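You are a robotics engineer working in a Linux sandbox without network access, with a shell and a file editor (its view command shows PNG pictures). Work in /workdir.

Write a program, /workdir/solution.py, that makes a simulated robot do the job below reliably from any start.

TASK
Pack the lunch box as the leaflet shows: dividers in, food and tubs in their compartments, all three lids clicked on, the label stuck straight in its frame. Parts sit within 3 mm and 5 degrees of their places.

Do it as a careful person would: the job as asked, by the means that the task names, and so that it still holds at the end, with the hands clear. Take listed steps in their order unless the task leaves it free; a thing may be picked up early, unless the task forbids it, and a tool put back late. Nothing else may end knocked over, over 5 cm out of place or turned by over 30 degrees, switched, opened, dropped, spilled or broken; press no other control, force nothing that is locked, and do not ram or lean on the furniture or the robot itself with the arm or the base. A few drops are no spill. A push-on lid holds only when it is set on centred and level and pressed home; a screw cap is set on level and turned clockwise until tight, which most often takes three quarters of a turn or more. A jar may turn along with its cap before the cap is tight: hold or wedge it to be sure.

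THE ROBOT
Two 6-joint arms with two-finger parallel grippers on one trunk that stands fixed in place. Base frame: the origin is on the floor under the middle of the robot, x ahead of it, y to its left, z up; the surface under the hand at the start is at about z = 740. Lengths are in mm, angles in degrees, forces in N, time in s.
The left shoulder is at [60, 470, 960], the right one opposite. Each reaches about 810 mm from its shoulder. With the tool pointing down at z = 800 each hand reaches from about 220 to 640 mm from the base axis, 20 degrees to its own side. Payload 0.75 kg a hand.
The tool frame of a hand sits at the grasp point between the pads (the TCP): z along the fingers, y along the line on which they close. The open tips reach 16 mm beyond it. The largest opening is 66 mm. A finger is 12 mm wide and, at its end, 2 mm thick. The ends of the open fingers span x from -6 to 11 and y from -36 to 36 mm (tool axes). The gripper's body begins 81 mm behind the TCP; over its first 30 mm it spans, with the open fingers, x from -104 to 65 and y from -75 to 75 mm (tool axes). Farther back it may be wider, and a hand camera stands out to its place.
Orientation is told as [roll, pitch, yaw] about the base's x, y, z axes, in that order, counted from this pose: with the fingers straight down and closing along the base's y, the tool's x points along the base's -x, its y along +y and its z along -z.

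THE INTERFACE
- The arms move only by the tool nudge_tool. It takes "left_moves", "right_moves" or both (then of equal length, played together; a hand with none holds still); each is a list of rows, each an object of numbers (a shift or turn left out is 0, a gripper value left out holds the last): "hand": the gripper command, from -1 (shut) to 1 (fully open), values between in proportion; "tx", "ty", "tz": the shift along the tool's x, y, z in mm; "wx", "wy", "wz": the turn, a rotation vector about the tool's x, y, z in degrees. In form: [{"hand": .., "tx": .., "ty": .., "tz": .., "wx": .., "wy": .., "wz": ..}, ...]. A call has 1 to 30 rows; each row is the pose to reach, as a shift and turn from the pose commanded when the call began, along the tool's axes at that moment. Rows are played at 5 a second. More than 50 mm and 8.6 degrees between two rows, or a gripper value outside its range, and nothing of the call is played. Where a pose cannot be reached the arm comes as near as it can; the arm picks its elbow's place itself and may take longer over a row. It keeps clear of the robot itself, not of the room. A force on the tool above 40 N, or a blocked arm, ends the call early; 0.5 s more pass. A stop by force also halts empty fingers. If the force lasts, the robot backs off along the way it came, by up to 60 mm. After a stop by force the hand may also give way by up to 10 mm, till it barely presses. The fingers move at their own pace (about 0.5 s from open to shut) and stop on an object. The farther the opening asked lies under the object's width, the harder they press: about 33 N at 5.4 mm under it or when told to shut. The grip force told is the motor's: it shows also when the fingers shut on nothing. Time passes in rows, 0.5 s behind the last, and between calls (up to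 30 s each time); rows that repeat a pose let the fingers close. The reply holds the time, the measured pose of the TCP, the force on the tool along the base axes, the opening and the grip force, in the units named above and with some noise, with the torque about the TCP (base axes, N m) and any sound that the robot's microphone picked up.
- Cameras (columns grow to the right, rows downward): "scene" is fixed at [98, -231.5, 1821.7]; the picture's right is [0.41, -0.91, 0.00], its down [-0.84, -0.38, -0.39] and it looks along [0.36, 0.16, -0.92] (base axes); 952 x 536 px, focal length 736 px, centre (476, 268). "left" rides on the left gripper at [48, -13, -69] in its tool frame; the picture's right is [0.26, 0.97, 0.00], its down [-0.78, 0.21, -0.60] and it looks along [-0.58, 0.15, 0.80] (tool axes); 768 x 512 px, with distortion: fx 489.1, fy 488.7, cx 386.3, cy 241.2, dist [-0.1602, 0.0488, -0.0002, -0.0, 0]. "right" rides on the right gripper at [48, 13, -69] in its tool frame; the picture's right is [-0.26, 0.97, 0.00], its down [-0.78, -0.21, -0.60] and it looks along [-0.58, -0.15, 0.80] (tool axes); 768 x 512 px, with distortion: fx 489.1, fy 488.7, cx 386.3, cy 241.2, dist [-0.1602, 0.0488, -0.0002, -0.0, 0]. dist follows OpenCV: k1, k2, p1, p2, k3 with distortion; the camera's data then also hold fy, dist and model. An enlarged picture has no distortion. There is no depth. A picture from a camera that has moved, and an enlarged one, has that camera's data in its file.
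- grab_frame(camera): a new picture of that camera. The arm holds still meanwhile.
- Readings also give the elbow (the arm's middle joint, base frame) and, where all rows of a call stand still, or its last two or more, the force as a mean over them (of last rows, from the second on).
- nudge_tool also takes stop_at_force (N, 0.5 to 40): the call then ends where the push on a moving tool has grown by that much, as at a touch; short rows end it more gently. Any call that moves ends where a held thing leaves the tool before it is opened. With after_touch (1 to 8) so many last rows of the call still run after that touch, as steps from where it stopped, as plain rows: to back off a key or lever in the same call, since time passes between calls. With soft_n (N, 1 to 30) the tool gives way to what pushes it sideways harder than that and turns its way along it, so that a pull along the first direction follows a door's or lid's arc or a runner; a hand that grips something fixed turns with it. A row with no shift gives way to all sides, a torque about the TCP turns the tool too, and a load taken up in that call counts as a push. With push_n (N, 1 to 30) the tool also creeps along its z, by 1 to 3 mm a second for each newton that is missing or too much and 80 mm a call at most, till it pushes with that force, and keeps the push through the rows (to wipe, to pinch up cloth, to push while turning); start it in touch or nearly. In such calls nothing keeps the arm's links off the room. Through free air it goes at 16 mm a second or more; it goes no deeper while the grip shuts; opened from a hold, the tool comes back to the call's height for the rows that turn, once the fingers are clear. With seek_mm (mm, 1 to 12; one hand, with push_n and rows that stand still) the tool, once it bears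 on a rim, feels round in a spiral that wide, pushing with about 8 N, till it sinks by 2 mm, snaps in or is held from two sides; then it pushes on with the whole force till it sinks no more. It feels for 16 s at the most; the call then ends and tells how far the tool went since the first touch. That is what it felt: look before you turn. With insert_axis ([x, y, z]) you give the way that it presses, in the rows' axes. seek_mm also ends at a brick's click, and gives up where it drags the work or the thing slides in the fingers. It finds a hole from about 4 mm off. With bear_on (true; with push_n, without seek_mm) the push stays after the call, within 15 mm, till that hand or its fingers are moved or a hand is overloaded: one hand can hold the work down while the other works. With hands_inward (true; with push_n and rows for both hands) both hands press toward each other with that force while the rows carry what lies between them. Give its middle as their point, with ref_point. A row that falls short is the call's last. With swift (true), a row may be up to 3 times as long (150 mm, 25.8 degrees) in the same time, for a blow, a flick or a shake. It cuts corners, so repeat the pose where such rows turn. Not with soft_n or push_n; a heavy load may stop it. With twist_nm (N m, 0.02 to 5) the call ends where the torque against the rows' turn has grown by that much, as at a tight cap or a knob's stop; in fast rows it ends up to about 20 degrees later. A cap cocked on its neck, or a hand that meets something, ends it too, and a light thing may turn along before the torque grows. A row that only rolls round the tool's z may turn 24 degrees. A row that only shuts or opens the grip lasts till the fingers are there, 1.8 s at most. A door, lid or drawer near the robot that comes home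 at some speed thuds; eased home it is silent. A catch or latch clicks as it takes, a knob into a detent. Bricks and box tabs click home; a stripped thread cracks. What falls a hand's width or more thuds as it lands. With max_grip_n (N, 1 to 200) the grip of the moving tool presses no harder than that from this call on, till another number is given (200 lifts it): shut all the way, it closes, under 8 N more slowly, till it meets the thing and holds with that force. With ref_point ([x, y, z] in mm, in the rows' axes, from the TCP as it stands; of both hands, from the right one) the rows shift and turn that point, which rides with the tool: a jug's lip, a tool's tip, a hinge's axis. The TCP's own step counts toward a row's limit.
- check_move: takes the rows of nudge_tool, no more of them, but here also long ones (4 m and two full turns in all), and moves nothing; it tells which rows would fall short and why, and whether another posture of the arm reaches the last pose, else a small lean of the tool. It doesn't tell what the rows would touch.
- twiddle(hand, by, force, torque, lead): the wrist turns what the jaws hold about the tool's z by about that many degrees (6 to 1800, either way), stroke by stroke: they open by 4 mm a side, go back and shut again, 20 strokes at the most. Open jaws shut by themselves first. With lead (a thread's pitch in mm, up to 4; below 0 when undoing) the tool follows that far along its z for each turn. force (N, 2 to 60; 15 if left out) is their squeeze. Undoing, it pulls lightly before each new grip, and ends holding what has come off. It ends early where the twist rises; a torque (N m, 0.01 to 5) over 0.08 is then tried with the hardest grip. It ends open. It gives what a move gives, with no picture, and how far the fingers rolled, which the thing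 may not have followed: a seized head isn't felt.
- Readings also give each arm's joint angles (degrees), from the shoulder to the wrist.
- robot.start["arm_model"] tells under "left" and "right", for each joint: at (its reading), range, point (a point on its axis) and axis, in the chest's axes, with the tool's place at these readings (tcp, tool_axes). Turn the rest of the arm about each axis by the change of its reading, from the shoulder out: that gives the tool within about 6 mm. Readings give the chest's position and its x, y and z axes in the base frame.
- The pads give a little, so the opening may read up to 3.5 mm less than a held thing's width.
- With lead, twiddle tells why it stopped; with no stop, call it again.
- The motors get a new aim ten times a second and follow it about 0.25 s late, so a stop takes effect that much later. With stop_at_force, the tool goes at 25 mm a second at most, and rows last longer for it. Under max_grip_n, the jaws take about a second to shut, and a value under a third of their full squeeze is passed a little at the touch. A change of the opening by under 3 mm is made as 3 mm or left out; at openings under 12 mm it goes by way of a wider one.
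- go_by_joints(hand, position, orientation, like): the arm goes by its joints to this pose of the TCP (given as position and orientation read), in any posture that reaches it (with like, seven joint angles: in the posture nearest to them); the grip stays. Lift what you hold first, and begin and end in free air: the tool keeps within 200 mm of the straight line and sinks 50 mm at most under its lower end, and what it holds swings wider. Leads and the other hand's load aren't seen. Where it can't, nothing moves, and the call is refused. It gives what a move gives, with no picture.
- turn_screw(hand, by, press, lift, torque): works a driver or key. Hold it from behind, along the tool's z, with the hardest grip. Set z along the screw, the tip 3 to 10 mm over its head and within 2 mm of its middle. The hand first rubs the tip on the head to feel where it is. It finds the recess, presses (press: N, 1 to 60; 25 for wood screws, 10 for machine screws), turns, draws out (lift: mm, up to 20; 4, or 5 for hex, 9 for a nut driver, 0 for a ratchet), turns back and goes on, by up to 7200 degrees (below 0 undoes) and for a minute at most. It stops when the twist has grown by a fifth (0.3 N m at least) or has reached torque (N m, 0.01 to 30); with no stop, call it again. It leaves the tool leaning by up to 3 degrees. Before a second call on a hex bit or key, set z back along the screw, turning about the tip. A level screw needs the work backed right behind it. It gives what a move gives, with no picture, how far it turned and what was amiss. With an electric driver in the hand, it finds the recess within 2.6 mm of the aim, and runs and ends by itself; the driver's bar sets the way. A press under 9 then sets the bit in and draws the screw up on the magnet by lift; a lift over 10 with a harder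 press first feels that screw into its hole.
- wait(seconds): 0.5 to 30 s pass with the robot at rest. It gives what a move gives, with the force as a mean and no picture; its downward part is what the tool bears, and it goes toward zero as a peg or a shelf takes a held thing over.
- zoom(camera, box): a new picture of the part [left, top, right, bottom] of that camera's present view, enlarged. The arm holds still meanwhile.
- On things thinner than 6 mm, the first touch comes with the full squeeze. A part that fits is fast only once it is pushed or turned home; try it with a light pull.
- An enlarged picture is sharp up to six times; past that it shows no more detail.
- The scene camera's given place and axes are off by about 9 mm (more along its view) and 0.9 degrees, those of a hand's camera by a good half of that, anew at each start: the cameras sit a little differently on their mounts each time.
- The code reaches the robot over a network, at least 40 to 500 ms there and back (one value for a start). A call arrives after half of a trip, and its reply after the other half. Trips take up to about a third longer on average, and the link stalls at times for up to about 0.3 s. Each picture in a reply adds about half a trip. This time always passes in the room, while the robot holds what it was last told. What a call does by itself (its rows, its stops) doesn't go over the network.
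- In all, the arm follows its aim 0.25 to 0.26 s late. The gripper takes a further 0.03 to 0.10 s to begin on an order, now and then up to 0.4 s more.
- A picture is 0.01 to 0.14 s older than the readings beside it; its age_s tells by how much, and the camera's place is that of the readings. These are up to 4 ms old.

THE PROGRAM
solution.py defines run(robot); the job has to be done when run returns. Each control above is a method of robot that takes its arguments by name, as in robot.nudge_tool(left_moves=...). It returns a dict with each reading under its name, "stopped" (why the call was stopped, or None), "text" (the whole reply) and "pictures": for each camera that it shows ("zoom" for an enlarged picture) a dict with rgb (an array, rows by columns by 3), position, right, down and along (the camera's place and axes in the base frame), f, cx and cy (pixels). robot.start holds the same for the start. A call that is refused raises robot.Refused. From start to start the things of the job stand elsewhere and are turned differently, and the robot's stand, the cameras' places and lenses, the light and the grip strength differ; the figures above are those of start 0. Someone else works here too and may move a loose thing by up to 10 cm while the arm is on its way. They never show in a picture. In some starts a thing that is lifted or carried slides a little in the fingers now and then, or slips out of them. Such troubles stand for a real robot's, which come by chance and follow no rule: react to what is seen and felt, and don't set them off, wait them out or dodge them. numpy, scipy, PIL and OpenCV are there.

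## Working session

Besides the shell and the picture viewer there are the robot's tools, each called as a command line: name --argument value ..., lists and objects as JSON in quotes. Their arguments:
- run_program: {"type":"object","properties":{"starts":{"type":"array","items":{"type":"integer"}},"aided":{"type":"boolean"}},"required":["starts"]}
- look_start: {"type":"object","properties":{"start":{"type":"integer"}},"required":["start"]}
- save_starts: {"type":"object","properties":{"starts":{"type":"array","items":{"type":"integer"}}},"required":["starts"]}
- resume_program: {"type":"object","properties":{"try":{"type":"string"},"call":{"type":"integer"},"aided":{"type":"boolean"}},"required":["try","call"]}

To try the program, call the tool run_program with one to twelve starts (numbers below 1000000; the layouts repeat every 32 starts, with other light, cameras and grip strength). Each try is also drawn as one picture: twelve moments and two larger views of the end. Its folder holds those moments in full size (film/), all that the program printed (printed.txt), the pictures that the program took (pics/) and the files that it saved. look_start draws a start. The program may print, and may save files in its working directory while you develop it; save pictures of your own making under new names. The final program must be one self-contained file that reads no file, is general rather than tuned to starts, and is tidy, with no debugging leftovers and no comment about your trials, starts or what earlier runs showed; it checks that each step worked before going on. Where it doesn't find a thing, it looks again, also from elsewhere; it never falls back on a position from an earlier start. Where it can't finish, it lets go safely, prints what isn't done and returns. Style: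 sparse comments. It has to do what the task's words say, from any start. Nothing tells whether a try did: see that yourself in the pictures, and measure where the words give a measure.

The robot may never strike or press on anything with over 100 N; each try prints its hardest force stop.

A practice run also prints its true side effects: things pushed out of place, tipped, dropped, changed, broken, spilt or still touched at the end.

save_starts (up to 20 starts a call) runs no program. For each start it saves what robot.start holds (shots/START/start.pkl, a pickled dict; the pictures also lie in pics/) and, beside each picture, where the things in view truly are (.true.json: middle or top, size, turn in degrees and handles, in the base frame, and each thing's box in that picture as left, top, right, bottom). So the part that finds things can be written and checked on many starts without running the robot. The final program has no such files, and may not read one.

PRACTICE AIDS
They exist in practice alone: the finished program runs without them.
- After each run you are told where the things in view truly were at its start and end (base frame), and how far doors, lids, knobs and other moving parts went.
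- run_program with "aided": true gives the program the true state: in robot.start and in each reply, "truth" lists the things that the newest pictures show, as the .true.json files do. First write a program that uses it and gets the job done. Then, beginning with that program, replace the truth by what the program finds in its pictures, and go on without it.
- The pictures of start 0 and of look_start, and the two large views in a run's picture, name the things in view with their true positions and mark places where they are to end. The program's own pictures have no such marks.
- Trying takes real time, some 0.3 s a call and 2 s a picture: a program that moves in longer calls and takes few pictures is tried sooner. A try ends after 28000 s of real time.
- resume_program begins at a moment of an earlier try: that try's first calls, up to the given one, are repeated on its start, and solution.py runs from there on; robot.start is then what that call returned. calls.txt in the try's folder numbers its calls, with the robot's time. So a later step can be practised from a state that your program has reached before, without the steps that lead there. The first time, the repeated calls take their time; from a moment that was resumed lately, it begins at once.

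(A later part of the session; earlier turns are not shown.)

run_program --starts '[448,449,450,451,452,453,454,455,456,457,458,459]'

```text
start 448: the program ran to its end; ended at 1503 s after 830 calls; force stops 0; side effects: none; picture: runs/105_start448/film.png
truly, at the start (base frame, mm): cream lunch box middle [429.0, -148.0, 765.0], turned -93.0 degrees; long divider middle [673.0, -144.0, 766.0], turned -76.0 degrees; short divider middle [605.0, -161.0, 766.0], turned -76.0 degrees; short divider middle [639.0, -153.0, 766.0], turned -76.0 degrees; small croquette middle [427.0, 293.0, 759.0], turned -94.0 degrees; glazed rib middle [419.0, 194.0, 758.0], turned -94.0 degrees; rice roll slice middle [412.0, 99.0, 755.0], turned -94.0 degrees; rice roll slice middle [336.0, 105.0, 755.0], turned -94.0 degrees; chicken bite middle [350.0, 304.0, 758.0], turned -94.0 degrees; chicken bite middle [345.0, 237.0, 758.0], turned -94.0 degrees; chicken bite middle [339.0, 170.0, 758.0], turned -94.0 degrees; radish tub middle [718.0, 197.0, 755.0], turned 111.0 degrees; sauce tub middle [574.0, 187.0, 755.0], turned 140.0 degrees; lunch box label middle [577.0, -442.0, 815.0], turned -83.0 degrees; round tub lid middle [609.0, 66.0, 745.0], turned 114.0 degrees; round tub lid middle [578.0, 283.0, 745.0], turned -166.0 degrees
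truly, at the end (base frame, mm): cream lunch box middle [419.0, -152.0, 765.0], turned -93.0 degrees; long divider middle [419.0, -152.0, 764.0], turned -93.0 degrees; short divider middle [417.0, -192.0, 764.0], turned -3.0 degrees; short divider middle [421.0, -111.0, 764.0], turned -3.0 degrees; small croquette middle [466.0, -73.0, 759.0], turned -93.0 degrees; glazed rib middle [463.0, -155.0, 758.0], turned -92.0 degrees; rice roll slice middle [398.0, -71.0, 755.0], turned -120.0 degrees; rice roll slice middle [360.0, -68.0, 755.0], turned -120.0 degrees; chicken bite middle [475.0, -255.0, 758.0], turned -159.0 degrees; chicken bite middle [440.0, -234.0, 758.0], turned -157.0 degrees; chicken bite middle [477.0, -215.0, 758.0], turned -143.0 degrees; radish tub middle [376.0, -149.0, 759.0], turned -28.0 degrees; sauce tub middle [371.0, -231.0, 759.0], turned 91.0 degrees; lunch box label middle [419.0, -151.0, 793.0], turned -93.0 degrees; round tub lid middle [376.0, -149.0, 773.0], turned 65.0 degrees; round tub lid middle [371.0, -231.0, 773.0], turned 116.0 degrees
The lunch box is packed, closed and labelled.

start 449: the program ran to its end; ended at 1811 s after 830 calls; force stops 0; side effects: none; picture: runs/105_start449/film.png
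truly, at the start (base frame, mm): cream lunch box middle [331.0, -161.0, 765.0], turned -104.0 degrees; long divider middle [563.0, -192.0, 766.0], turned -79.0 degrees; short divider middle [494.0, -206.0, 766.0], turned -79.0 degrees; short divider middle [529.0, -199.0, 766.0], turned -79.0 degrees; small croquette middle [302.0, 250.0, 759.0], turned -90.0 degrees; glazed rib middle [303.0, 150.0, 758.0], turned -90.0 degrees; rice roll slice middle [304.0, 54.0, 755.0], turned -90.0 degrees; rice roll slice middle [228.0, 54.0, 755.0], turned -90.0 degrees; chicken bite middle [225.0, 253.0, 758.0], turned -90.0 degrees; chicken bite middle [225.0, 186.0, 758.0], turned -90.0 degrees; chicken bite middle [225.0, 119.0, 758.0], turned -90.0 degrees; radish tub middle [399.0, 78.0, 755.0], turned 167.0 degrees; sauce tub middle [495.0, 86.0, 755.0], turned -13.0 degrees; lunch box label middle [494.0, -418.0, 815.0], turned -94.0 degrees; round tub lid middle [534.0, -22.0, 745.0], turned 98.0 degrees; round tub lid middle [498.0, 228.0, 745.0], turned -130.0 degrees
truly, at the end (base frame, mm): cream lunch box middle [327.0, -167.0, 765.0], turned -103.0 degrees; long divider middle [327.0, -167.0, 764.0], turned -103.0 degrees; short divider middle [318.0, -206.0, 764.0], turned -13.0 degrees; short divider middle [336.0, -128.0, 764.0], turned -13.0 degrees; small croquette middle [388.0, -98.0, 759.0], turned -103.0 degrees; glazed rib middle [370.0, -179.0, 758.0], turned -102.0 degrees; rice roll slice middle [322.0, -82.0, 755.0], turned -104.0 degrees; rice roll slice middle [286.0, -73.0, 755.0], turned -102.0 degrees; chicken bite middle [364.0, -278.0, 758.0], turned -57.0 degrees; chicken bite middle [371.0, -242.0, 758.0], turned -38.0 degrees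; chicken bite middle [333.0, -253.0, 758.0], turned -102.0 degrees; radish tub middle [287.0, -156.0, 759.0], turned 137.0 degrees; sauce tub middle [268.0, -236.0, 759.0], turned -86.0 degrees; lunch box label middle [327.0, -167.0, 793.0], turned -103.0 degrees; round tub lid middle [287.0, -156.0, 773.0], turned 99.0 degrees; round tub lid middle [268.0, -236.0, 773.0], turned -174.0 degrees
The lunch box is packed, closed and labelled.

start 450: the program ran to its end; ended at 1228 s after 680 calls; force stops 0; side effects: none; picture: runs/105_start450/film.png
truly, at the start (base frame, mm): cream lunch box middle [348.0, -179.0, 765.0], turned -86.0 degrees; long divider middle [564.0, -134.0, 766.0], turned -89.0 degrees; short divider middle [494.0, -136.0, 766.0], turned -89.0 degrees; short divider middle [529.0, -135.0, 766.0], turned -89.0 degrees; small croquette middle [323.0, 278.0, 759.0], turned -85.0 degrees; glazed rib middle [332.0, 178.0, 758.0], turned -85.0 degrees; rice roll slice middle [340.0, 83.0, 755.0], turned -85.0 degrees; rice roll slice middle [264.0, 77.0, 755.0], turned -85.0 degrees; chicken bite middle [245.0, 276.0, 758.0], turned -85.0 degrees; chicken bite middle [251.0, 209.0, 758.0], turned -85.0 degrees; chicken bite middle [256.0, 142.0, 758.0], turned -85.0 degrees; radish tub middle [486.0, 235.0, 755.0], turned 91.0 degrees; sauce tub middle [589.0, 235.0, 755.0], turned -17.0 degrees; lunch box label middle [482.0, -386.0, 815.0], turned -101.0 degrees; round tub lid middle [452.0, 28.0, 745.0], turned -165.0 degrees; round tub lid middle [547.0, 131.0, 745.0], turned 150.0 degrees
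truly, at the end (base frame, mm): cream lunch box middle [349.0, -174.0, 765.0], turned -85.0 degrees; long divider middle [349.0, -174.0, 764.0], turned -85.0 degrees; short divider middle [353.0, -214.0, 764.0], turned -175.0 degrees; short divider middle [346.0, -134.0, 764.0], turned -175.0 degrees; small croquette middle [384.0, -90.0, 759.0], turned -85.0 degrees; glazed rib middle [391.0, -170.0, 758.0], turned -85.0 degrees; rice roll slice middle [278.0, -99.0, 755.0], turned -140.0 degrees; rice roll slice middle [318.0, -96.0, 755.0], turned -95.0 degrees; chicken bite middle [419.0, -268.0, 758.0], turned -109.0 degrees; chicken bite middle [381.0, -252.0, 758.0], turned -139.0 degrees; chicken bite middle [415.0, -230.0, 758.0], turned -140.0 degrees; radish tub middle [305.0, -178.0, 759.0], turned 51.0 degrees; sauce tub middle [312.0, -258.0, 759.0], turned -72.0 degrees; lunch box label middle [349.0, -174.0, 793.0], turned -85.0 degrees; round tub lid middle [305.0, -178.0, 773.0], turned -100.0 degrees; round tub lid middle [312.0, -258.0, 773.0], turned 102.0 degrees
The lunch box is packed, closed and labelled.

start 451: the program ran to its end; ended at 2060 s after 991 calls; force stops 0; side effects: none; picture: runs/105_start451/film.png
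truly, at the start (base frame, mm): cream lunch box middle [380.0, -140.0, 765.0], turned -99.0 degrees; long divider middle [607.0, -226.0, 766.0], turned -88.0 degrees; short divider middle [537.0, -228.0, 766.0], turned -88.0 degrees; short divider middle [572.0, -227.0, 766.0], turned -88.0 degrees; small croquette middle [359.0, 273.0, 759.0], turned -92.0 degrees; glazed rib middle [357.0, 174.0, 758.0], turned -92.0 degrees; rice roll slice middle [353.0, 78.0, 755.0], turned -92.0 degrees; rice roll slice middle [277.0, 81.0, 755.0], turned -92.0 degrees; chicken bite middle [282.0, 280.0, 758.0], turned -92.0 degrees; chicken bite middle [280.0, 213.0, 758.0], turned -92.0 degrees; chicken bite middle [278.0, 146.0, 758.0], turned -92.0 degrees; radish tub middle [505.0, 194.0, 755.0], turned -68.0 degrees; sauce tub middle [561.0, 46.0, 755.0], turned 173.0 degrees; lunch box label middle [540.0, -425.0, 815.0], turned -112.0 degrees; round tub lid middle [528.0, 312.0, 745.0], turned -113.0 degrees; round tub lid middle [672.0, 137.0, 745.0], turned -16.0 degrees
truly, at the end (base frame, mm): cream lunch box middle [374.0, -132.0, 765.0], turned -99.0 degrees; long divider middle [374.0, -132.0, 764.0], turned -99.0 degrees; short divider middle [368.0, -172.0, 764.0], turned -9.0 degrees; short divider middle [381.0, -93.0, 764.0], turned -9.0 degrees; small croquette middle [431.0, -59.0, 759.0], turned -99.0 degrees; glazed rib middle [419.0, -139.0, 758.0], turned -99.0 degrees; rice roll slice middle [363.0, -50.0, 755.0], turned -89.0 degrees; rice roll slice middle [325.0, -43.0, 755.0], turned -90.0 degrees; chicken bite middle [385.0, -215.0, 758.0], turned -143.0 degrees; chicken bite middle [418.0, -241.0, 758.0], turned -23.0 degrees; chicken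 bite middle [425.0, -203.0, 758.0], turned -162.0 degrees; radish tub middle [332.0, -126.0, 759.0], turned -151.0 degrees; sauce tub middle [318.0, -206.0, 759.0], turned 104.0 degrees; lunch box label middle [375.0, -133.0, 793.0], turned -100.0 degrees; round tub lid middle [318.0, -206.0, 773.0], turned -122.0 degrees; round tub lid middle [332.0, -126.0, 773.0], turned -100.0 degrees
The lunch box is packed, closed and labelled.

start 452: the program ran to its end; ended at 1652 s after 905 calls; force stops 0; side effects: none; picture: runs/105_start452/film.png
truly, at the start (base frame, mm): cream lunch box middle [316.0, -143.0, 765.0], turned -82.0 degrees; long divider middle [538.0, -154.0, 766.0], turned -100.0 degrees; short divider middle [470.0, -141.0, 766.0], turned -100.0 degrees; short divider middle [504.0, -147.0, 766.0], turned -100.0 degrees; small croquette middle [317.0, 264.0, 759.0], turned -92.0 degrees; glazed rib middle [315.0, 164.0, 758.0], turned -92.0 degrees; rice roll slice middle [311.0, 69.0, 755.0], turned -92.0 degrees; rice roll slice middle [235.0, 71.0, 755.0], turned -92.0 degrees; chicken bite middle [240.0, 271.0, 758.0], turned -92.0 degrees; chicken bite middle [238.0, 204.0, 758.0], turned -92.0 degrees; chicken bite middle [236.0, 137.0, 758.0], turned -92.0 degrees; radish tub middle [460.0, 238.0, 755.0], turned -2.0 degrees; sauce tub middle [415.0, 39.0, 755.0], turned -176.0 degrees; lunch box label middle [455.0, -418.0, 815.0], turned -97.0 degrees; round tub lid middle [500.0, 58.0, 745.0], turned -180.0 degrees; round tub lid middle [572.0, 284.0, 745.0], turned 103.0 degrees
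truly, at the end (base frame, mm): cream lunch box middle [321.0, -132.0, 765.0], turned -80.0 degrees; long divider middle [320.0, -132.0, 764.0], turned -80.0 degrees; short divider middle [327.0, -172.0, 764.0], turned -170.0 degrees; short divider middle [314.0, -92.0, 764.0], turned -170.0 degrees; small croquette middle [351.0, -45.0, 759.0], turned -80.0 degrees; glazed rib middle [363.0, -125.0, 758.0], turned -79.0 degrees; rice roll slice middle [283.0, -56.0, 755.0], turned -94.0 degrees; rice roll slice middle [243.0, -62.0, 755.0], turned -89.0 degrees; chicken bite middle [397.0, -219.0, 758.0], turned -144.0 degrees; chicken bite middle [360.0, -206.0, 758.0], turned -61.0 degrees; chicken bite middle [391.0, -181.0, 758.0], turned -173.0 degrees; radish tub middle [279.0, -138.0, 759.0], turned -6.0 degrees; sauce tub middle [291.0, -219.0, 759.0], turned -108.0 degrees; lunch box label middle [322.0, -132.0, 793.0], turned -80.0 degrees; round tub lid middle [279.0, -138.0, 773.0], turned 145.0 degrees; round tub lid middle [291.0, -219.0, 773.0], turned 37.0 degrees
Trying again: the chicken bite slipped out.
The lunch box is packed, closed and labelled.

start 453: the program ran to its end; ended at 1100 s after 588 calls; force stops 0; side effects: none; picture: runs/105_start453/film.png
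truly, at the start (base frame, mm): cream lunch box middle [299.0, -238.0, 765.0], turned -85.0 degrees; long divider middle [514.0, -206.0, 766.0], turned -102.0 degrees; short divider middle [446.0, -192.0, 766.0], turned -102.0 degrees; short divider middle [480.0, -199.0, 766.0], turned -102.0 degrees; small croquette middle [339.0, 209.0, 759.0], turned -84.0 degrees; glazed rib middle [349.0, 109.0, 758.0], turned -84.0 degrees; rice roll slice middle [358.0, 14.0, 755.0], turned -84.0 degrees; rice roll slice middle [282.0, 7.0, 755.0], turned -84.0 degrees; chicken bite middle [261.0, 205.0, 758.0], turned -84.0 degrees; chicken bite middle [267.0, 139.0, 758.0], turned -84.0 degrees; chicken bite middle [274.0, 72.0, 758.0], turned -84.0 degrees; radish tub middle [622.0, 123.0, 755.0], turned 12.0 degrees; sauce tub middle [474.0, 216.0, 755.0], turned -62.0 degrees; lunch box label middle [508.0, -510.0, 815.0], turned -89.0 degrees; round tub lid middle [488.0, 2.0, 745.0], turned -18.0 degrees; round tub lid middle [518.0, 116.0, 745.0], turned -173.0 degrees
truly, at the end (base frame, mm): cream lunch box middle [309.0, -233.0, 765.0], turned -85.0 degrees; long divider middle [309.0, -233.0, 764.0], turned -85.0 degrees; short divider middle [313.0, -273.0, 764.0], turned -175.0 degrees; short divider middle [306.0, -193.0, 764.0], turned -175.0 degrees; small croquette middle [346.0, -148.0, 759.0], turned -83.0 degrees; glazed rib middle [352.0, -229.0, 758.0], turned -85.0 degrees; rice roll slice middle [278.0, -154.0, 755.0], turned -94.0 degrees; rice roll slice middle [239.0, -158.0, 755.0], turned -58.0 degrees; chicken bite middle [375.0, -289.0, 758.0], turned -123.0 degrees; chicken bite middle [341.0, -311.0, 758.0], turned -123.0 degrees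; chicken bite middle [379.0, -326.0, 758.0], turned -138.0 degrees; radish tub middle [648.0, 162.0, 763.0], turned -22.0 degrees; sauce tub middle [474.0, 216.0, 755.0], turned -62.0 degrees; lunch box label middle [508.0, -510.0, 815.0], turned -89.0 degrees; round tub lid middle [488.0, 2.0, 745.0], turned -18.0 degrees; round tub lid middle [518.0, 116.0, 745.0], turned -173.0 degrees
Trying again: the left hand met something on its way down.
Trying again: the left hand met something on its way down.
Trying again: the left hand met something on its way down.
Trying again: the left hand met something on its way down.
Trying again: the radish tub slipped out.
Not finished: the radish tub isn't to be found. Still to do: radish tub, sauce tub, tub lid, tub lid, big lid, label.

start 454: the program ran to its end; ended at 589 s after 274 calls; force stops 0; side effects: none; picture: runs/105_start454/film.png
truly, at the start (base frame, mm): cream lunch box middle [335.0, -204.0, 765.0], turned 92.0 degrees; long divider middle [559.0, -287.0, 766.0], turned -92.0 degrees; short divider middle [489.0, -284.0, 766.0], turned -92.0 degrees; short divider middle [524.0, -285.0, 766.0], turned -92.0 degrees; small croquette middle [359.0, 223.0, 759.0], turned -90.0 degrees; glazed rib middle [359.0, 124.0, 758.0], turned -90.0 degrees; rice roll slice middle [358.0, 28.0, 755.0], turned -90.0 degrees; rice roll slice middle [282.0, 29.0, 755.0], turned -90.0 degrees; chicken bite middle [281.0, 228.0, 758.0], turned -90.0 degrees; chicken bite middle [281.0, 161.0, 758.0], turned -90.0 degrees; chicken bite middle [281.0, 94.0, 758.0], turned -90.0 degrees; radish tub middle [652.0, 77.0, 755.0], turned 30.0 degrees; sauce tub middle [536.0, 20.0, 755.0], turned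 -64.0 degrees; lunch box label middle [467.0, -554.0, 815.0], turned -95.0 degrees; round tub lid middle [494.0, 148.0, 745.0], turned -21.0 degrees; round tub lid middle [586.0, 206.0, 745.0], turned 152.0 degrees
truly, at the end (base frame, mm): cream lunch box middle [335.0, -204.0, 765.0], turned 92.0 degrees; long divider middle [559.0, -287.0, 766.0], turned -92.0 degrees; short divider middle [489.0, -284.0, 766.0], turned -92.0 degrees; short divider middle [524.0, -285.0, 766.0], turned -92.0 degrees; small croquette middle [359.0, 223.0, 759.0], turned -90.0 degrees; glazed rib middle [359.0, 124.0, 758.0], turned -90.0 degrees; rice roll slice middle [358.0, 28.0, 755.0], turned -90.0 degrees; rice roll slice middle [282.0, 29.0, 755.0], turned -90.0 degrees; chicken bite middle [281.0, 228.0, 758.0], turned -90.0 degrees; chicken bite middle [281.0, 161.0, 758.0], turned -90.0 degrees; chicken bite middle [281.0, 94.0, 758.0], turned -90.0 degrees; radish tub middle [652.0, 77.0, 755.0], turned 30.0 degrees; sauce tub middle [536.0, 20.0, 755.0], turned -64.0 degrees; lunch box label middle [467.0, -554.0, 815.0], turned -95.0 degrees; round tub lid middle [494.0, 148.0, 745.0], turned -21.0 degrees; round tub lid middle [586.0, 206.0, 745.0], turned 152.0 degrees
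Not finished: the cameras couldn't be calibrated on the box. Still to do: long divider, short divider, short divider, croquette, rib, chicken bite, chicken bite, chicken bite, rice roll, rice roll, radish tub, sauce tub, tub lid, tub lid, big lid, label.

start 455: the program ran to its end; ended at 1578 s after 897 calls; force stops 0; side effects: none; picture: runs/105_start455/film.png
truly, at the start (base frame, mm): cream lunch box middle [362.0, -84.0, 765.0], turned -103.0 degrees; long divider middle [627.0, -139.0, 766.0], turned -77.0 degrees; short divider middle [559.0, -155.0, 766.0], turned -77.0 degrees; short divider middle [593.0, -147.0, 766.0], turned -77.0 degrees; small croquette middle [349.0, 328.0, 759.0], turned -90.0 degrees; glazed rib middle [350.0, 228.0, 758.0], turned -90.0 degrees; rice roll slice middle [350.0, 133.0, 755.0], turned -90.0 degrees; rice roll slice middle [274.0, 132.0, 755.0], turned -90.0 degrees; chicken bite middle [271.0, 332.0, 758.0], turned -90.0 degrees; chicken bite middle [271.0, 265.0, 758.0], turned -90.0 degrees; chicken bite middle [272.0, 198.0, 758.0], turned -90.0 degrees; radish tub middle [543.0, 24.0, 755.0], turned 165.0 degrees; sauce tub middle [470.0, 97.0, 755.0], turned 90.0 degrees; lunch box label middle [596.0, -443.0, 815.0], turned -76.0 degrees; round tub lid middle [610.0, 113.0, 745.0], turned 3.0 degrees; round tub lid middle [680.0, 217.0, 745.0], turned 85.0 degrees
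truly, at the end (base frame, mm): cream lunch box middle [358.0, -77.0, 765.0], turned -103.0 degrees; long divider middle [358.0, -78.0, 764.0], turned -103.0 degrees; short divider middle [348.0, -117.0, 764.0], turned -13.0 degrees; short divider middle [367.0, -38.0, 764.0], turned -13.0 degrees; small croquette middle [419.0, -7.0, 759.0], turned -103.0 degrees; glazed rib middle [400.0, -88.0, 758.0], turned -104.0 degrees; rice roll slice middle [353.0, 8.0, 755.0], turned -104.0 degrees; rice roll slice middle [313.0, 16.0, 755.0], turned -94.0 degrees; chicken bite middle [402.0, -150.0, 758.0], turned -28.0 degrees; chicken bite middle [394.0, -188.0, 758.0], turned -32.0 degrees; chicken bite middle [363.0, -161.0, 758.0], turned -116.0 degrees; radish tub middle [315.0, -67.0, 759.0], turned 151.0 degrees; sauce tub middle [296.0, -147.0, 759.0], turned 30.0 degrees; lunch box label middle [358.0, -77.0, 793.0], turned -103.0 degrees; round tub lid middle [296.0, -147.0, 773.0], turned -115.0 degrees; round tub lid middle [315.0, -67.0, 773.0], turned 13.0 degrees
Trying again: the chicken bite slipped out.
The lunch box is packed, closed and labelled.

start 456: the program ran to its end; ended at 1559 s after 796 calls; force stops 0; side effects: none; picture: runs/105_start456/film.png
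truly, at the start (base frame, mm): cream lunch box middle [366.0, -174.0, 765.0], turned -8.0 degrees; long divider middle [602.0, -125.0, 766.0], turned -90.0 degrees; short divider middle [532.0, -125.0, 766.0], turned -90.0 degrees; short divider middle [567.0, -125.0, 766.0], turned -90.0 degrees; small croquette middle [350.0, 251.0, 759.0], turned -89.0 degrees; glazed rib middle [351.0, 151.0, 758.0], turned -89.0 degrees; rice roll slice middle [352.0, 55.0, 755.0], turned -89.0 degrees; rice roll slice middle [276.0, 55.0, 755.0], turned -89.0 degrees; chicken bite middle [272.0, 254.0, 758.0], turned -89.0 degrees; chicken bite middle [272.0, 187.0, 758.0], turned -89.0 degrees; chicken bite middle [273.0, 120.0, 758.0], turned -89.0 degrees; radish tub middle [476.0, 39.0, 755.0], turned 63.0 degrees; sauce tub middle [579.0, 37.0, 755.0], turned 1.0 degrees; lunch box label middle [486.0, -459.0, 815.0], turned -79.0 degrees; round tub lid middle [733.0, 214.0, 745.0], turned -175.0 degrees; round tub lid middle [599.0, 274.0, 745.0], turned 104.0 degrees
truly, at the end (base frame, mm): cream lunch box middle [361.0, -164.0, 765.0], turned -8.0 degrees; long divider middle [361.0, -164.0, 764.0], turned -8.0 degrees; short divider middle [401.0, -169.0, 764.0], turned -98.0 degrees; short divider middle [321.0, -158.0, 764.0], turned -98.0 degrees; small croquette middle [288.0, -109.0, 759.0], turned -8.0 degrees; glazed rib middle [366.0, -121.0, 758.0], turned -8.0 degrees; rice roll slice middle [278.0, -175.0, 755.0], turned -89.0 degrees; rice roll slice middle [271.0, -216.0, 755.0], turned -106.0 degrees; chicken bite middle [468.0, -116.0, 758.0], turned -115.0 degrees; chicken bite middle [445.0, -149.0, 758.0], turned -109.0 degrees; chicken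 bite middle [429.0, -112.0, 758.0], turned -97.0 degrees; radish tub middle [355.0, -207.0, 759.0], turned 27.0 degrees; sauce tub middle [436.0, -216.0, 759.0], turned -48.0 degrees; lunch box label middle [361.0, -164.0, 793.0], turned -8.0 degrees; round tub lid middle [355.0, -207.0, 773.0], turned 63.0 degrees; round tub lid middle [436.0, -216.0, 773.0], turned 142.0 degrees
The lunch box is packed, closed and labelled.

start 457: the program ran to its end; ended at 1548 s after 846 calls; force stops 0; side effects: none; picture: runs/105_start457/film.png
truly, at the start (base frame, mm): cream lunch box middle [376.0, -109.0, 765.0], turned 82.0 degrees; long divider middle [612.0, -193.0, 766.0], turned -82.0 degrees; short divider middle [543.0, -202.0, 766.0], turned -82.0 degrees; short divider middle [577.0, -198.0, 766.0], turned -82.0 degrees; small croquette middle [389.0, 312.0, 759.0], turned -98.0 degrees; glazed rib middle [376.0, 213.0, 758.0], turned -98.0 degrees; rice roll slice middle [363.0, 119.0, 755.0], turned -98.0 degrees; rice roll slice middle [288.0, 129.0, 755.0], turned -98.0 degrees; chicken bite middle [312.0, 327.0, 758.0], turned -98.0 degrees; chicken bite middle [303.0, 261.0, 758.0], turned -98.0 degrees; chicken bite middle [294.0, 194.0, 758.0], turned -98.0 degrees; radish tub middle [542.0, 82.0, 755.0], turned 137.0 degrees; sauce tub middle [555.0, 186.0, 755.0], turned -140.0 degrees; lunch box label middle [554.0, -478.0, 815.0], turned -62.0 degrees; round tub lid middle [567.0, 301.0, 745.0], turned -81.0 degrees; round tub lid middle [658.0, 197.0, 745.0], turned 54.0 degrees
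truly, at the end (base frame, mm): cream lunch box middle [370.0, -104.0, 765.0], turned 81.0 degrees; long divider middle [371.0, -104.0, 764.0], turned -99.0 degrees; short divider middle [364.0, -144.0, 764.0], turned -9.0 degrees; short divider middle [377.0, -64.0, 764.0], turned -9.0 degrees; small croquette middle [425.0, -31.0, 759.0], turned -101.0 degrees; glazed rib middle [413.0, -112.0, 758.0], turned -100.0 degrees; rice roll slice middle [321.0, -15.0, 755.0], turned -126.0 degrees; rice roll slice middle [360.0, -21.0, 755.0], turned -91.0 degrees; chicken bite middle [422.0, -175.0, 758.0], turned -28.0 degrees; chicken bite middle [381.0, -187.0, 758.0], turned -135.0 degrees; chicken bite middle [415.0, -214.0, 758.0], turned -25.0 degrees; radish tub middle [327.0, -98.0, 759.0], turned 114.0 degrees; sauce tub middle [315.0, -175.0, 759.0], turned 154.0 degrees; lunch box label middle [371.0, -104.0, 793.0], turned -99.0 degrees; round tub lid middle [315.0, -175.0, 773.0], turned -89.0 degrees; round tub lid middle [327.0, -98.0, 773.0], turned 15.0 degrees
Trying again: the rib slipped out.
Trying again: the rice roll isn't where it was.
The lunch box is packed, closed and labelled.

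start 458: the program ran to its end; ended at 1901 s after 878 calls; force stops 0; side effects: none; picture: runs/105_start458/film.png
truly, at the start (base frame, mm): cream lunch box middle [297.0, -54.0, 765.0], turned -83.0 degrees; long divider middle [521.0, -130.0, 766.0], turned -97.0 degrees; short divider middle [452.0, -121.0, 766.0], turned -97.0 degrees; short divider middle [487.0, -125.0, 766.0], turned -97.0 degrees; small croquette middle [313.0, 365.0, 759.0], turned -88.0 degrees; glazed rib middle [316.0, 266.0, 758.0], turned -88.0 degrees; rice roll slice middle [318.0, 170.0, 755.0], turned -88.0 degrees; rice roll slice middle [242.0, 168.0, 755.0], turned -88.0 degrees; chicken bite middle [235.0, 368.0, 758.0], turned -88.0 degrees; chicken bite middle [237.0, 301.0, 758.0], turned -88.0 degrees; chicken bite middle [238.0, 234.0, 758.0], turned -88.0 degrees; radish tub middle [427.0, 193.0, 755.0], turned 32.0 degrees; sauce tub middle [470.0, 50.0, 755.0], turned 55.0 degrees; lunch box label middle [473.0, -381.0, 815.0], turned -68.0 degrees; round tub lid middle [557.0, 364.0, 745.0], turned 56.0 degrees; round tub lid middle [612.0, 259.0, 745.0], turned 61.0 degrees
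truly, at the end (base frame, mm): cream lunch box middle [301.0, -67.0, 765.0], turned -82.0 degrees; long divider middle [301.0, -68.0, 764.0], turned -82.0 degrees; short divider middle [306.0, -108.0, 764.0], turned -172.0 degrees; short divider middle [295.0, -27.0, 764.0], turned -172.0 degrees; small croquette middle [332.0, 19.0, 759.0], turned -82.0 degrees; glazed rib middle [343.0, -62.0, 758.0], turned -82.0 degrees; rice roll slice middle [266.0, 10.0, 755.0], turned -93.0 degrees; rice roll slice middle [227.0, 4.0, 755.0], turned -110.0 degrees; chicken bite middle [380.0, -155.0, 758.0], turned -17.0 degrees; chicken bite middle [337.0, -145.0, 758.0], turned -67.0 degrees; chicken bite middle [370.0, -117.0, 758.0], turned -112.0 degrees; radish tub middle [257.0, -73.0, 759.0], turned -5.0 degrees; sauce tub middle [269.0, -153.0, 759.0], turned 120.0 degrees; lunch box label middle [301.0, -69.0, 793.0], turned -82.0 degrees; round tub lid middle [269.0, -153.0, 773.0], turned -12.0 degrees; round tub lid middle [257.0, -73.0, 773.0], turned 8.0 degrees
Trying again: the left hand met something on its way down.
Trying again: the left hand met something on its way down.
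Trying again: the left hand met something on its way down.
Trying again: the left hand met something on its way down.
Trying again: the left hand met something on its way down.
The lunch box is packed, closed and labelled.

start 459: the program ran to its end; ended at 1422 s after 754 calls; force stops 0; side effects: none; picture: runs/105_start459/film.png
truly, at the start (base frame, mm): cream lunch box middle [419.0, -227.0, 765.0], turned 104.0 degrees; long divider middle [663.0, -173.0, 766.0], turned -85.0 degrees; short divider middle [594.0, -179.0, 766.0], turned -85.0 degrees; short divider middle [628.0, -176.0, 766.0], turned -85.0 degrees; small croquette middle [399.0, 226.0, 759.0], turned -89.0 degrees; glazed rib middle [401.0, 126.0, 758.0], turned -89.0 degrees; rice roll slice middle [402.0, 31.0, 755.0], turned -89.0 degrees; rice roll slice middle [326.0, 30.0, 755.0], turned -89.0 degrees; chicken bite middle [322.0, 229.0, 758.0], turned -89.0 degrees; chicken bite middle [322.0, 163.0, 758.0], turned -89.0 degrees; chicken bite middle [323.0, 96.0, 758.0], turned -89.0 degrees; radish tub middle [560.0, 103.0, 755.0], turned -74.0 degrees; sauce tub middle [526.0, -30.0, 755.0], turned 1.0 degrees; lunch box label middle [609.0, -417.0, 815.0], turned -89.0 degrees; round tub lid middle [654.0, 103.0, 745.0], turned -85.0 degrees; round tub lid middle [608.0, 235.0, 745.0], turned -36.0 degrees
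truly, at the end (base frame, mm): cream lunch box middle [408.0, -225.0, 765.0], turned 103.0 degrees; long divider middle [408.0, -225.0, 764.0], turned -77.0 degrees; short divider middle [399.0, -185.0, 764.0], turned 13.0 degrees; short divider middle [418.0, -264.0, 764.0], turned 13.0 degrees; small croquette middle [431.0, -137.0, 759.0], turned -77.0 degrees; glazed rib middle [451.0, -216.0, 758.0], turned -76.0 degrees; rice roll slice middle [366.0, -152.0, 755.0], turned -107.0 degrees; rice roll slice middle [326.0, -161.0, 755.0], turned -106.0 degrees; chicken bite middle [452.0, -297.0, 758.0], turned -151.0 degrees; chicken bite middle [490.0, -307.0, 758.0], turned -120.0 degrees; chicken bite middle [483.0, -271.0, 758.0], turned -120.0 degrees; radish tub middle [365.0, -236.0, 759.0], turned -105.0 degrees; sauce tub middle [384.0, -315.0, 759.0], turned -16.0 degrees; lunch box label middle [408.0, -225.0, 793.0], turned -77.0 degrees; round tub lid middle [365.0, -236.0, 773.0], turned -133.0 degrees; round tub lid middle [384.0, -315.0, 773.0], turned -113.0 degrees
The lunch box is packed, closed and labelled.
```

```bash
cd /workdir && cat src/30_calib.py && ls runs/105_start454 runs/105_start454/pics | head -80
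```

```text
# ---------------------------------------------------------------- calibration

BOX = np.array([123.0, 88.5, 50.0])
# The middle and half size of the part of the table that the box stands on.
BOX_AREA = np.array([355.0, -150.0, TABLE]), np.array([170.0, 230.0])
RIM = rectangle(BOX[0], BOX[1], BOX[2], 12, 4)
RIM_LINE = frame_marks(BOX[0] - 0.3, BOX[1] - 0.3, BOX[2], 12, 4)


def finger_outline():
    """The edges of the open fingers' last 30 mm that the hand's camera sees against the room, in tool axes."""
    parts, y = [], OPENING / 2
    for s in (-1, 1):
        parts.append(segment([-2.15, s * (y + 0.27), 14], [-11.27, s * (y + 2.71), -12], [-1, 0, 0], 2))
        parts.append(segment([0, s * (y + 0.08), 16], [5, s * (y + 0.08), 16.42], [0, 0, 1], 1))
        parts.append(segment([8.88, s * (y + 2.39), 14], [14.18, s * (y + 13.9), -12], [0.3, s, 0], 2))
    return joined(parts)


def signed_distance(mask):
    mask = mask.astype(np.uint8)
    return cv2.distanceTransform(1 - mask, cv2.DIST_L2, 5) - cv2.distanceTransform(mask, cv2.DIST_L2, 5)


def dark_mask(view):
    level = cv2.blur(view.rgb.max(2), (3, 3))
    return cv2.dilate((level < 0.27 * np.percentile(level, 80)).astype(np.uint8), np.ones((5, 5))) > 0


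def best_shifts(view, outline, reach, turn, advances):
    """The four poses of the camera that best lay an outline on the picture's edges, by trying all."""
    smooth = cv2.GaussianBlur(view.grey, (0, 0), 3.5)
    clear = cv2.erode((~view.hidden).astype(np.uint8), np.ones((11, 11)), borderValue=0)
    clear[[0, -1]] = clear[:, [0, -1]] = 0
    grad = [cv2.Sobel(smooth, cv2.CV_32F, 1 - k, k) * clear for k in (0, 1)]
    cap = np.percentile(np.hypot(*grad), 98.5)
    shifts = np.array(list(itertools.product(np.arange(-reach, reach + 1, 4), repeat=2)))
    found = []
    for roll, ahead in itertools.product(np.arange(-turn, turn + 0.1, 1.5), advances):
        pose = view.pose * Pose([0, 0, ahead], rz(roll))
        uv = view.project(outline[0], pose)
        normal = view.edges(view.grey, outline, 1, 0, pose)[2]
        col, row = np.moveaxis(np.clip(np.round(uv + shifts[:, None]), 0, view.size - 1).astype(int), -1, 0)
        score = np.clip(-grad[0][row, col] * normal[:, 0] - grad[1][row, col] * normal[:, 1], -cap / 2, cap).sum(1)
        du, dv = np.degrees(shifts[score.argmax()] / view.f)
        found.append((score.max(), pose * Pose(R=rot([dv, -du, 0]))))
    return [pose for _, pose in sorted(found, key=lambda entry: -entry[0])[:4]]


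def fit_camera(view, image, outline, least, reaches, sigma):
    """The camera's pose from known edges: pose, information, points on an edge, points in sight."""
    start = view.pose
    x, info, hits, in_sight = fit_edges(
        [(view, image, least, lambda y: placed(start * start.nudged(y).inv(), outline))], sigma, reaches)
    return start.nudged(x), info, hits, in_sight


def rim_outline(box, eye):
    """The rim's outer edge, less the sides that are seen from outside and so have no clear edge."""
    rim = placed(box, RIM)
    return rim[:, ((eye - rim[0]) * rim[1]).sum(1) < 0]


def rim_lines(eye):
    """Both edges of the rim's bright line, less the inner one on sides seen from outside; in the box's axes."""
    sight, inner = eye - RIM_LINE[0], np.arange(RIM_LINE.shape[1]) >= RIM_LINE.shape[1] // 2
    return RIM_LINE[:, ~(inner & ((sight * RIM_LINE[1]).sum(1) < -0.4 * sight[:, 2]))]


def looks_down(eye, point):
    """Whether a camera looks down steeply enough to measure by."""
    return unit(eye - point)[2] > 0.89


def rim_ridges(view, box):
    """Brings out the rim's line; seen from the side, the step from the rim to its ground counts for more."""
    return view.ridges(5, box.p, 0.15 if looks_down(view.pose.p, box.p) else 0.3)


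def softened(info, shift, turn):
    """A square root of a pose's information, given that the pose itself is only known so well."""
    floor = np.diag(np.repeat([shift, turn], 3) ** 2)
    return np.linalg.cholesky(np.linalg.inv(np.linalg.inv(info + 1e-6 * np.eye(6)) + floor)).T


def table_tint(view, box):
    """The camera's colour cast, from the grey table round the box."""
    points = box(joined(rectangle(BOX[0] + d, BOX[1] + d, 0, 0, 4) for d in (20, 35, 50, 70))[0])
    uv = view.project(points[view.shows(points)])
    colours = np.column_stack([view.sample(view.rgb[..., k], uv) for k in range(3)])
    colours = colours[(colours.max(1) > 0.45 * np.percentile(colours.max(1), 75)) & (colours.min(1) < 245)]
    tints = colours / colours.mean(1, keepdims=True)
    tint = np.median(tints, 0)
    for _ in range(4):
        distance = np.abs(tints - tint).max(1)
        tint = np.median(tints[distance <= np.percentile(distance, 50)], 0)
    return tint * view.white / np.mean(tint * view.white)


def sight_rim(view, box, reach=0, turn=0.0):
    """Where the camera is if the box stands as given: pose and information, or None."""
    outline, start, best = rim_outline(box, view.pose.p), view.pose, (0, None)
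    for guess in best_shifts(view, outline, reach, turn, (-1.5 * turn, 0, 1.5 * turn)) if reach else [start]:
        view.pose = guess
        view.pose = fit_camera(view, view.grey, outline, 3, (12, 6), [6, 6, 6, 1.2, 1.2, 1.2])[0]
        pose, info, hits, in_sight = fit_camera(view, view.grey, outline, 3, (4, 2), [15, 15, 15, 3, 3, 3])
        if hits > max(35, 0.75 * in_sight, best[0]):
            best = (hits, (pose, info))
    view.pose = start
    return best[1]


class Calibration:
    """The arms' errors and the box's pose, from pictures of the box's rim and of the fingers."""
    # For each arm: joint offsets, shift and tilt of its base, shift and turn of its camera.
    ARM_SIGMA = [1.5, 0.4, 0.4, 3, 2, 3] + [1.5, 2, 1.2, 0.3, 0.5] + [6, 6, 6, 0.7, 0.7, 0.7]

    def __init__(self, arms, box):
        self.arms, self.box = arms, box
        self.first_box = box
        self.x = np.zeros(37)
        self.sightings, self.mounts, self.tints = {}, {}, {}

    @staticmethod
    def parts(arm, x):
        base = Pose(arm.shoulder + x[6:9], rot([*x[9:11], 0])) * Pose(-arm.shoulder)
        return x[:6], base, arm.told_mount.nudged(x[11:])

    def apply(self, x):
        for arm, part in zip(self.arms, (x[:17], x[17:34])):
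            arm.calibrated, arm.base, arm.mount = self.parts(arm, part)
            arm.offset = arm.calibrated
        self.box = self.first_box.nudged(np.r_[x[34:36], 0, 0, 0, x[36]])

    def errors(self, x):
        self.apply(x)
        errors = []
        for (arm, _), (q, seen, axes, weight) in self.sightings.items():
            error = seen.to(self.box.inv() * arm.forward(q) * arm.mount)
            errors.append(weight @ np.r_[axes @ error[:3], axes @ error[3:]])
        return np.array(errors + [weight @ seen.to(arm.mount) for arm, (seen, weight) in self.mounts.items()])

    def update(self):
        self.x = solve(lambda x: self.errors(x).ravel(), self.x, 2 * self.ARM_SIGMA + [20, 20, 2], scale=3.0)[0]
        self.apply(self.x)

    def see_fingers(self, arm, pictures):
        """The fingers are what is large and stays dark in all pictures. Returns whether they are made out."""
        def gaps(y):
            return view.sample(distance, view.project(outline[0], arm.told_mount.nudged(y)), 0)

        view, outline = View(pictures[0], arm.told_mount), finger_outline()
        level = np.max([picture["rgb"].max(2) for picture in pictures], 0).astype(np.float32)
        cut, sigma = 0.55 * np.percentile(level, 80), [6, 6, 6, 0.7, 0.7, 0.7]
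        _, labels, sizes, _ = cv2.connectedComponentsWithStats(np.uint8(cv2.blur(level, (3, 3)) < cut))
        distance, fits = signed_distance((labels > 0) & (sizes[labels, cv2.CC_STAT_AREA] > 5000)), []
        for shift in itertools.product((0, -12, 12), repeat=3):
            x = np.r_[shift, 0, 0, 0]
            for scale in (10.0, 3.0):
                x = solve(lambda y: gaps(y) / scale, x, sigma, scale=1.0, rounds=8)[0]
            view.pose = arm.told_mount.nudged(x)
            fits.append(fit_camera(view, -np.minimum(level, 1.25 * cut), outline, 4, (5, 3, 2), sigma))
            if fits[-1][2] > 0.9 * outline.shape[1]:
                break
        pose, info, hits, _ = max(fits, key=lambda fit: fit[2])
        self.mounts[arm] = (pose, softened(info, 0.1, 0.07))
        return hits > 0.7 * outline.shape[1]

    def see_box(self, arm, key, q, picture, reach, turn):
        view = View(picture, arm.forward(q) * arm.mount)
        view.hidden = dark_mask(view)
        seen = sight_rim(view, self.box, reach, turn)
        self.sightings.pop((arm, key), None)
        if seen:
            self.tints[arm, key] = table_tint(View(picture, seen[0]), self.box)
            self.sightings[arm, key] = (q, self.box.inv() * seen[0], self.box.R, softened(4 * seen[1], 0.25, 0.08))

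    def fit(self, arm, shots):
        """Returns how many of the pictures agree with the result."""
        if not self.see_fingers(arm, [picture for _, picture in shots]):
            return 0
        self.update()
        for reach, turn in ((108, 7.5), (40, 3.0), (0, 0)):
            for key, (q, picture) in enumerate(shots):
                self.see_box(arm, key, q, picture, reach, turn)
            self.update()
        tints = sorted((tint for key, tint in self.tints.items() if key[0] is arm), key=lambda tint: tint[0] / tint[2])
        arm.white = tints[len(tints) // 3] if tints else arm.white
        errors = np.linalg.norm(self.errors(self.x), axis=1)
        return sum(key[0] is arm and error < 12 for key, error in zip(self.sightings, errors))

    def stations(self, arm, count):
        """Postures that show the box and between them tell most about the arm."""
        def camera(q, x):
            offset, base, mount = self.parts(arm, x)
            return base * arm.told(q + offset) * mount

        options, target = [], self.box.p + UP * 40
        outward = bearing(target - arm.shoulder)
        for turn, pitch, roll, distance in itertools.product((-120, -80, -40, 0, 40, 80, 120), (-35, -15, 5, 25),
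                                                             (-22, 0, 22), (230, 300, 380, 450)):
            R = rz(outward + turn) @ ry(pitch) @ rx(roll) @ DOWNWARD
            sight = R @ arm.told_mount.R @ unit([0, -0.2, 1])
            tool = Pose(target - distance * sight - R @ arm.told_mount.p, R)
            q = arm.joints(tool, None, 20, 12)
            if q is None or q[4] < 25 or tool.p[2] < TABLE + 150 or tool.p[0] > self.box.p[0] + 90:
                continue
            if sight[2] > -0.56 or norm(tool.p[:2] - arm.shoulder[:2]) < 200:
                continue
            eye = camera(q, np.zeros(17))
            J = np.column_stack([eye.to(camera(q, step)) / 0.01 for step in 0.01 * np.eye(17)])
            options.append((q, J * np.repeat([1, 4], 3)[:, None] * 230 / distance))
        info, chosen = np.diag(1 / np.square(self.ARM_SIGMA)), []
        for _ in range(min(count, len(options))):
            best = max(range(len(options)), key=lambda k: np.linalg.slogdet(info + options[k][1].T @ options[k][1])[1])
            q, J = options.pop(best)
            info += J.T @ J
            chosen.append(q)
        return sorted(chosen, key=lambda q: q[5])

    def run(self, arm, route, count=7):
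        shots = []
        for q in self.stations(arm, count):
            arm.track(route(arm, arm.q, q, hand_points(OPENING)), OPENING)
            if not shots:
                arm.feel_play()
            arm.relax()
            picture = arm.picture()
            shots.append((arm.q, picture))
        return self.fit(arm, shots) >= count - 2


def find_box(view):
    """The box in a wide view: an evenly bright rectangle of its size with darker ground all round."""
    step = 3.0
    top, seen, grid = view.flat(view.grey, (430, -100), (330, 480), TABLE + BOX[2], step)
    top = np.log(top + 5)
    ground = np.median(top[seen & (top > np.percentile(top[seen], 45))])
    rough = np.abs(top - cv2.medianBlur(top, 5))
    top = np.clip(top - ground, -0.1, 0.45)
    offsets = np.stack(np.meshgrid(*[np.arange(-76, 77) * step] * 2, 0, indexing="ij"), -1)[:, :, 0]
    best, sight = (-np.inf, None), view.pose.p - BOX_AREA[0]
    for yaw in range(-135, 45, 3):
        # Seen from the side, the box's foot lies nearer than its rim.
        beyond = np.array([(np.abs((offsets - depth * sight / sight[2]) @ rz(yaw))[..., :2] - BOX[:2]).max(-1)
                           for depth in np.linspace(0, BOX[2], 6)])
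        inner, band, outer = (np.float32(m / m.sum()) for m in
                              (beyond.max(0) < -20, np.abs(beyond[0] + 4.5) < 4.5, np.abs(beyond.min(0) - 11.5) < 8.5))
        score = cv2.filter2D(top, -1, (inner + band) / 2 - outer) - 12 * cv2.filter2D(rough, -1, inner)
        if score.max() > best[0]:
            best = (score.max(), standing(*grid.reshape(-1, 3)[score.argmax(), :2], TABLE, yaw))
    return best[1] if best[0] > 0.05 else None
runs/105_start454:
calls.txt
film
film.png
pics
printed.txt
solution.py

runs/105_start454/pics:
000_left.json
000_left.png
000_right.json
000_right.png
000_scene.json
000_scene.png
004_scene.json
004_scene.png
005_zoom.json
005_zoom.png
015_right.json
015_right.png
019_right.json
019_right.png
023_right.json
023_right.png
027_right.json
027_right.png
031_right.json
031_right.png
034_right.json
034_right.png
038_right.json
038_right.png
049_left.json
049_left.png
053_left.json
053_left.png
056_left.json
056_left.png
060_left.json
060_left.png
063_left.json
063_left.png
067_left.json
067_left.png
070_left.json
070_left.png
073_zoom.json
073_zoom.png
074_scene.json
074_scene.png
075_zoom.json
075_zoom.png
084_right.json
084_right.png
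088_right.json
088_right.png
091_right.json
091_right.png
095_right.json
095_right.png
098_right.json
098_right.png
102_right.json
102_right.png
105_right.json
105_right.png
115_left.json
115_left.png
118_left.json
118_left.png
122_left.json
122_left.png
125_left.json
125_left.png
128_left.json
128_left.png
132_left.json
132_left.png
135_left.json
```

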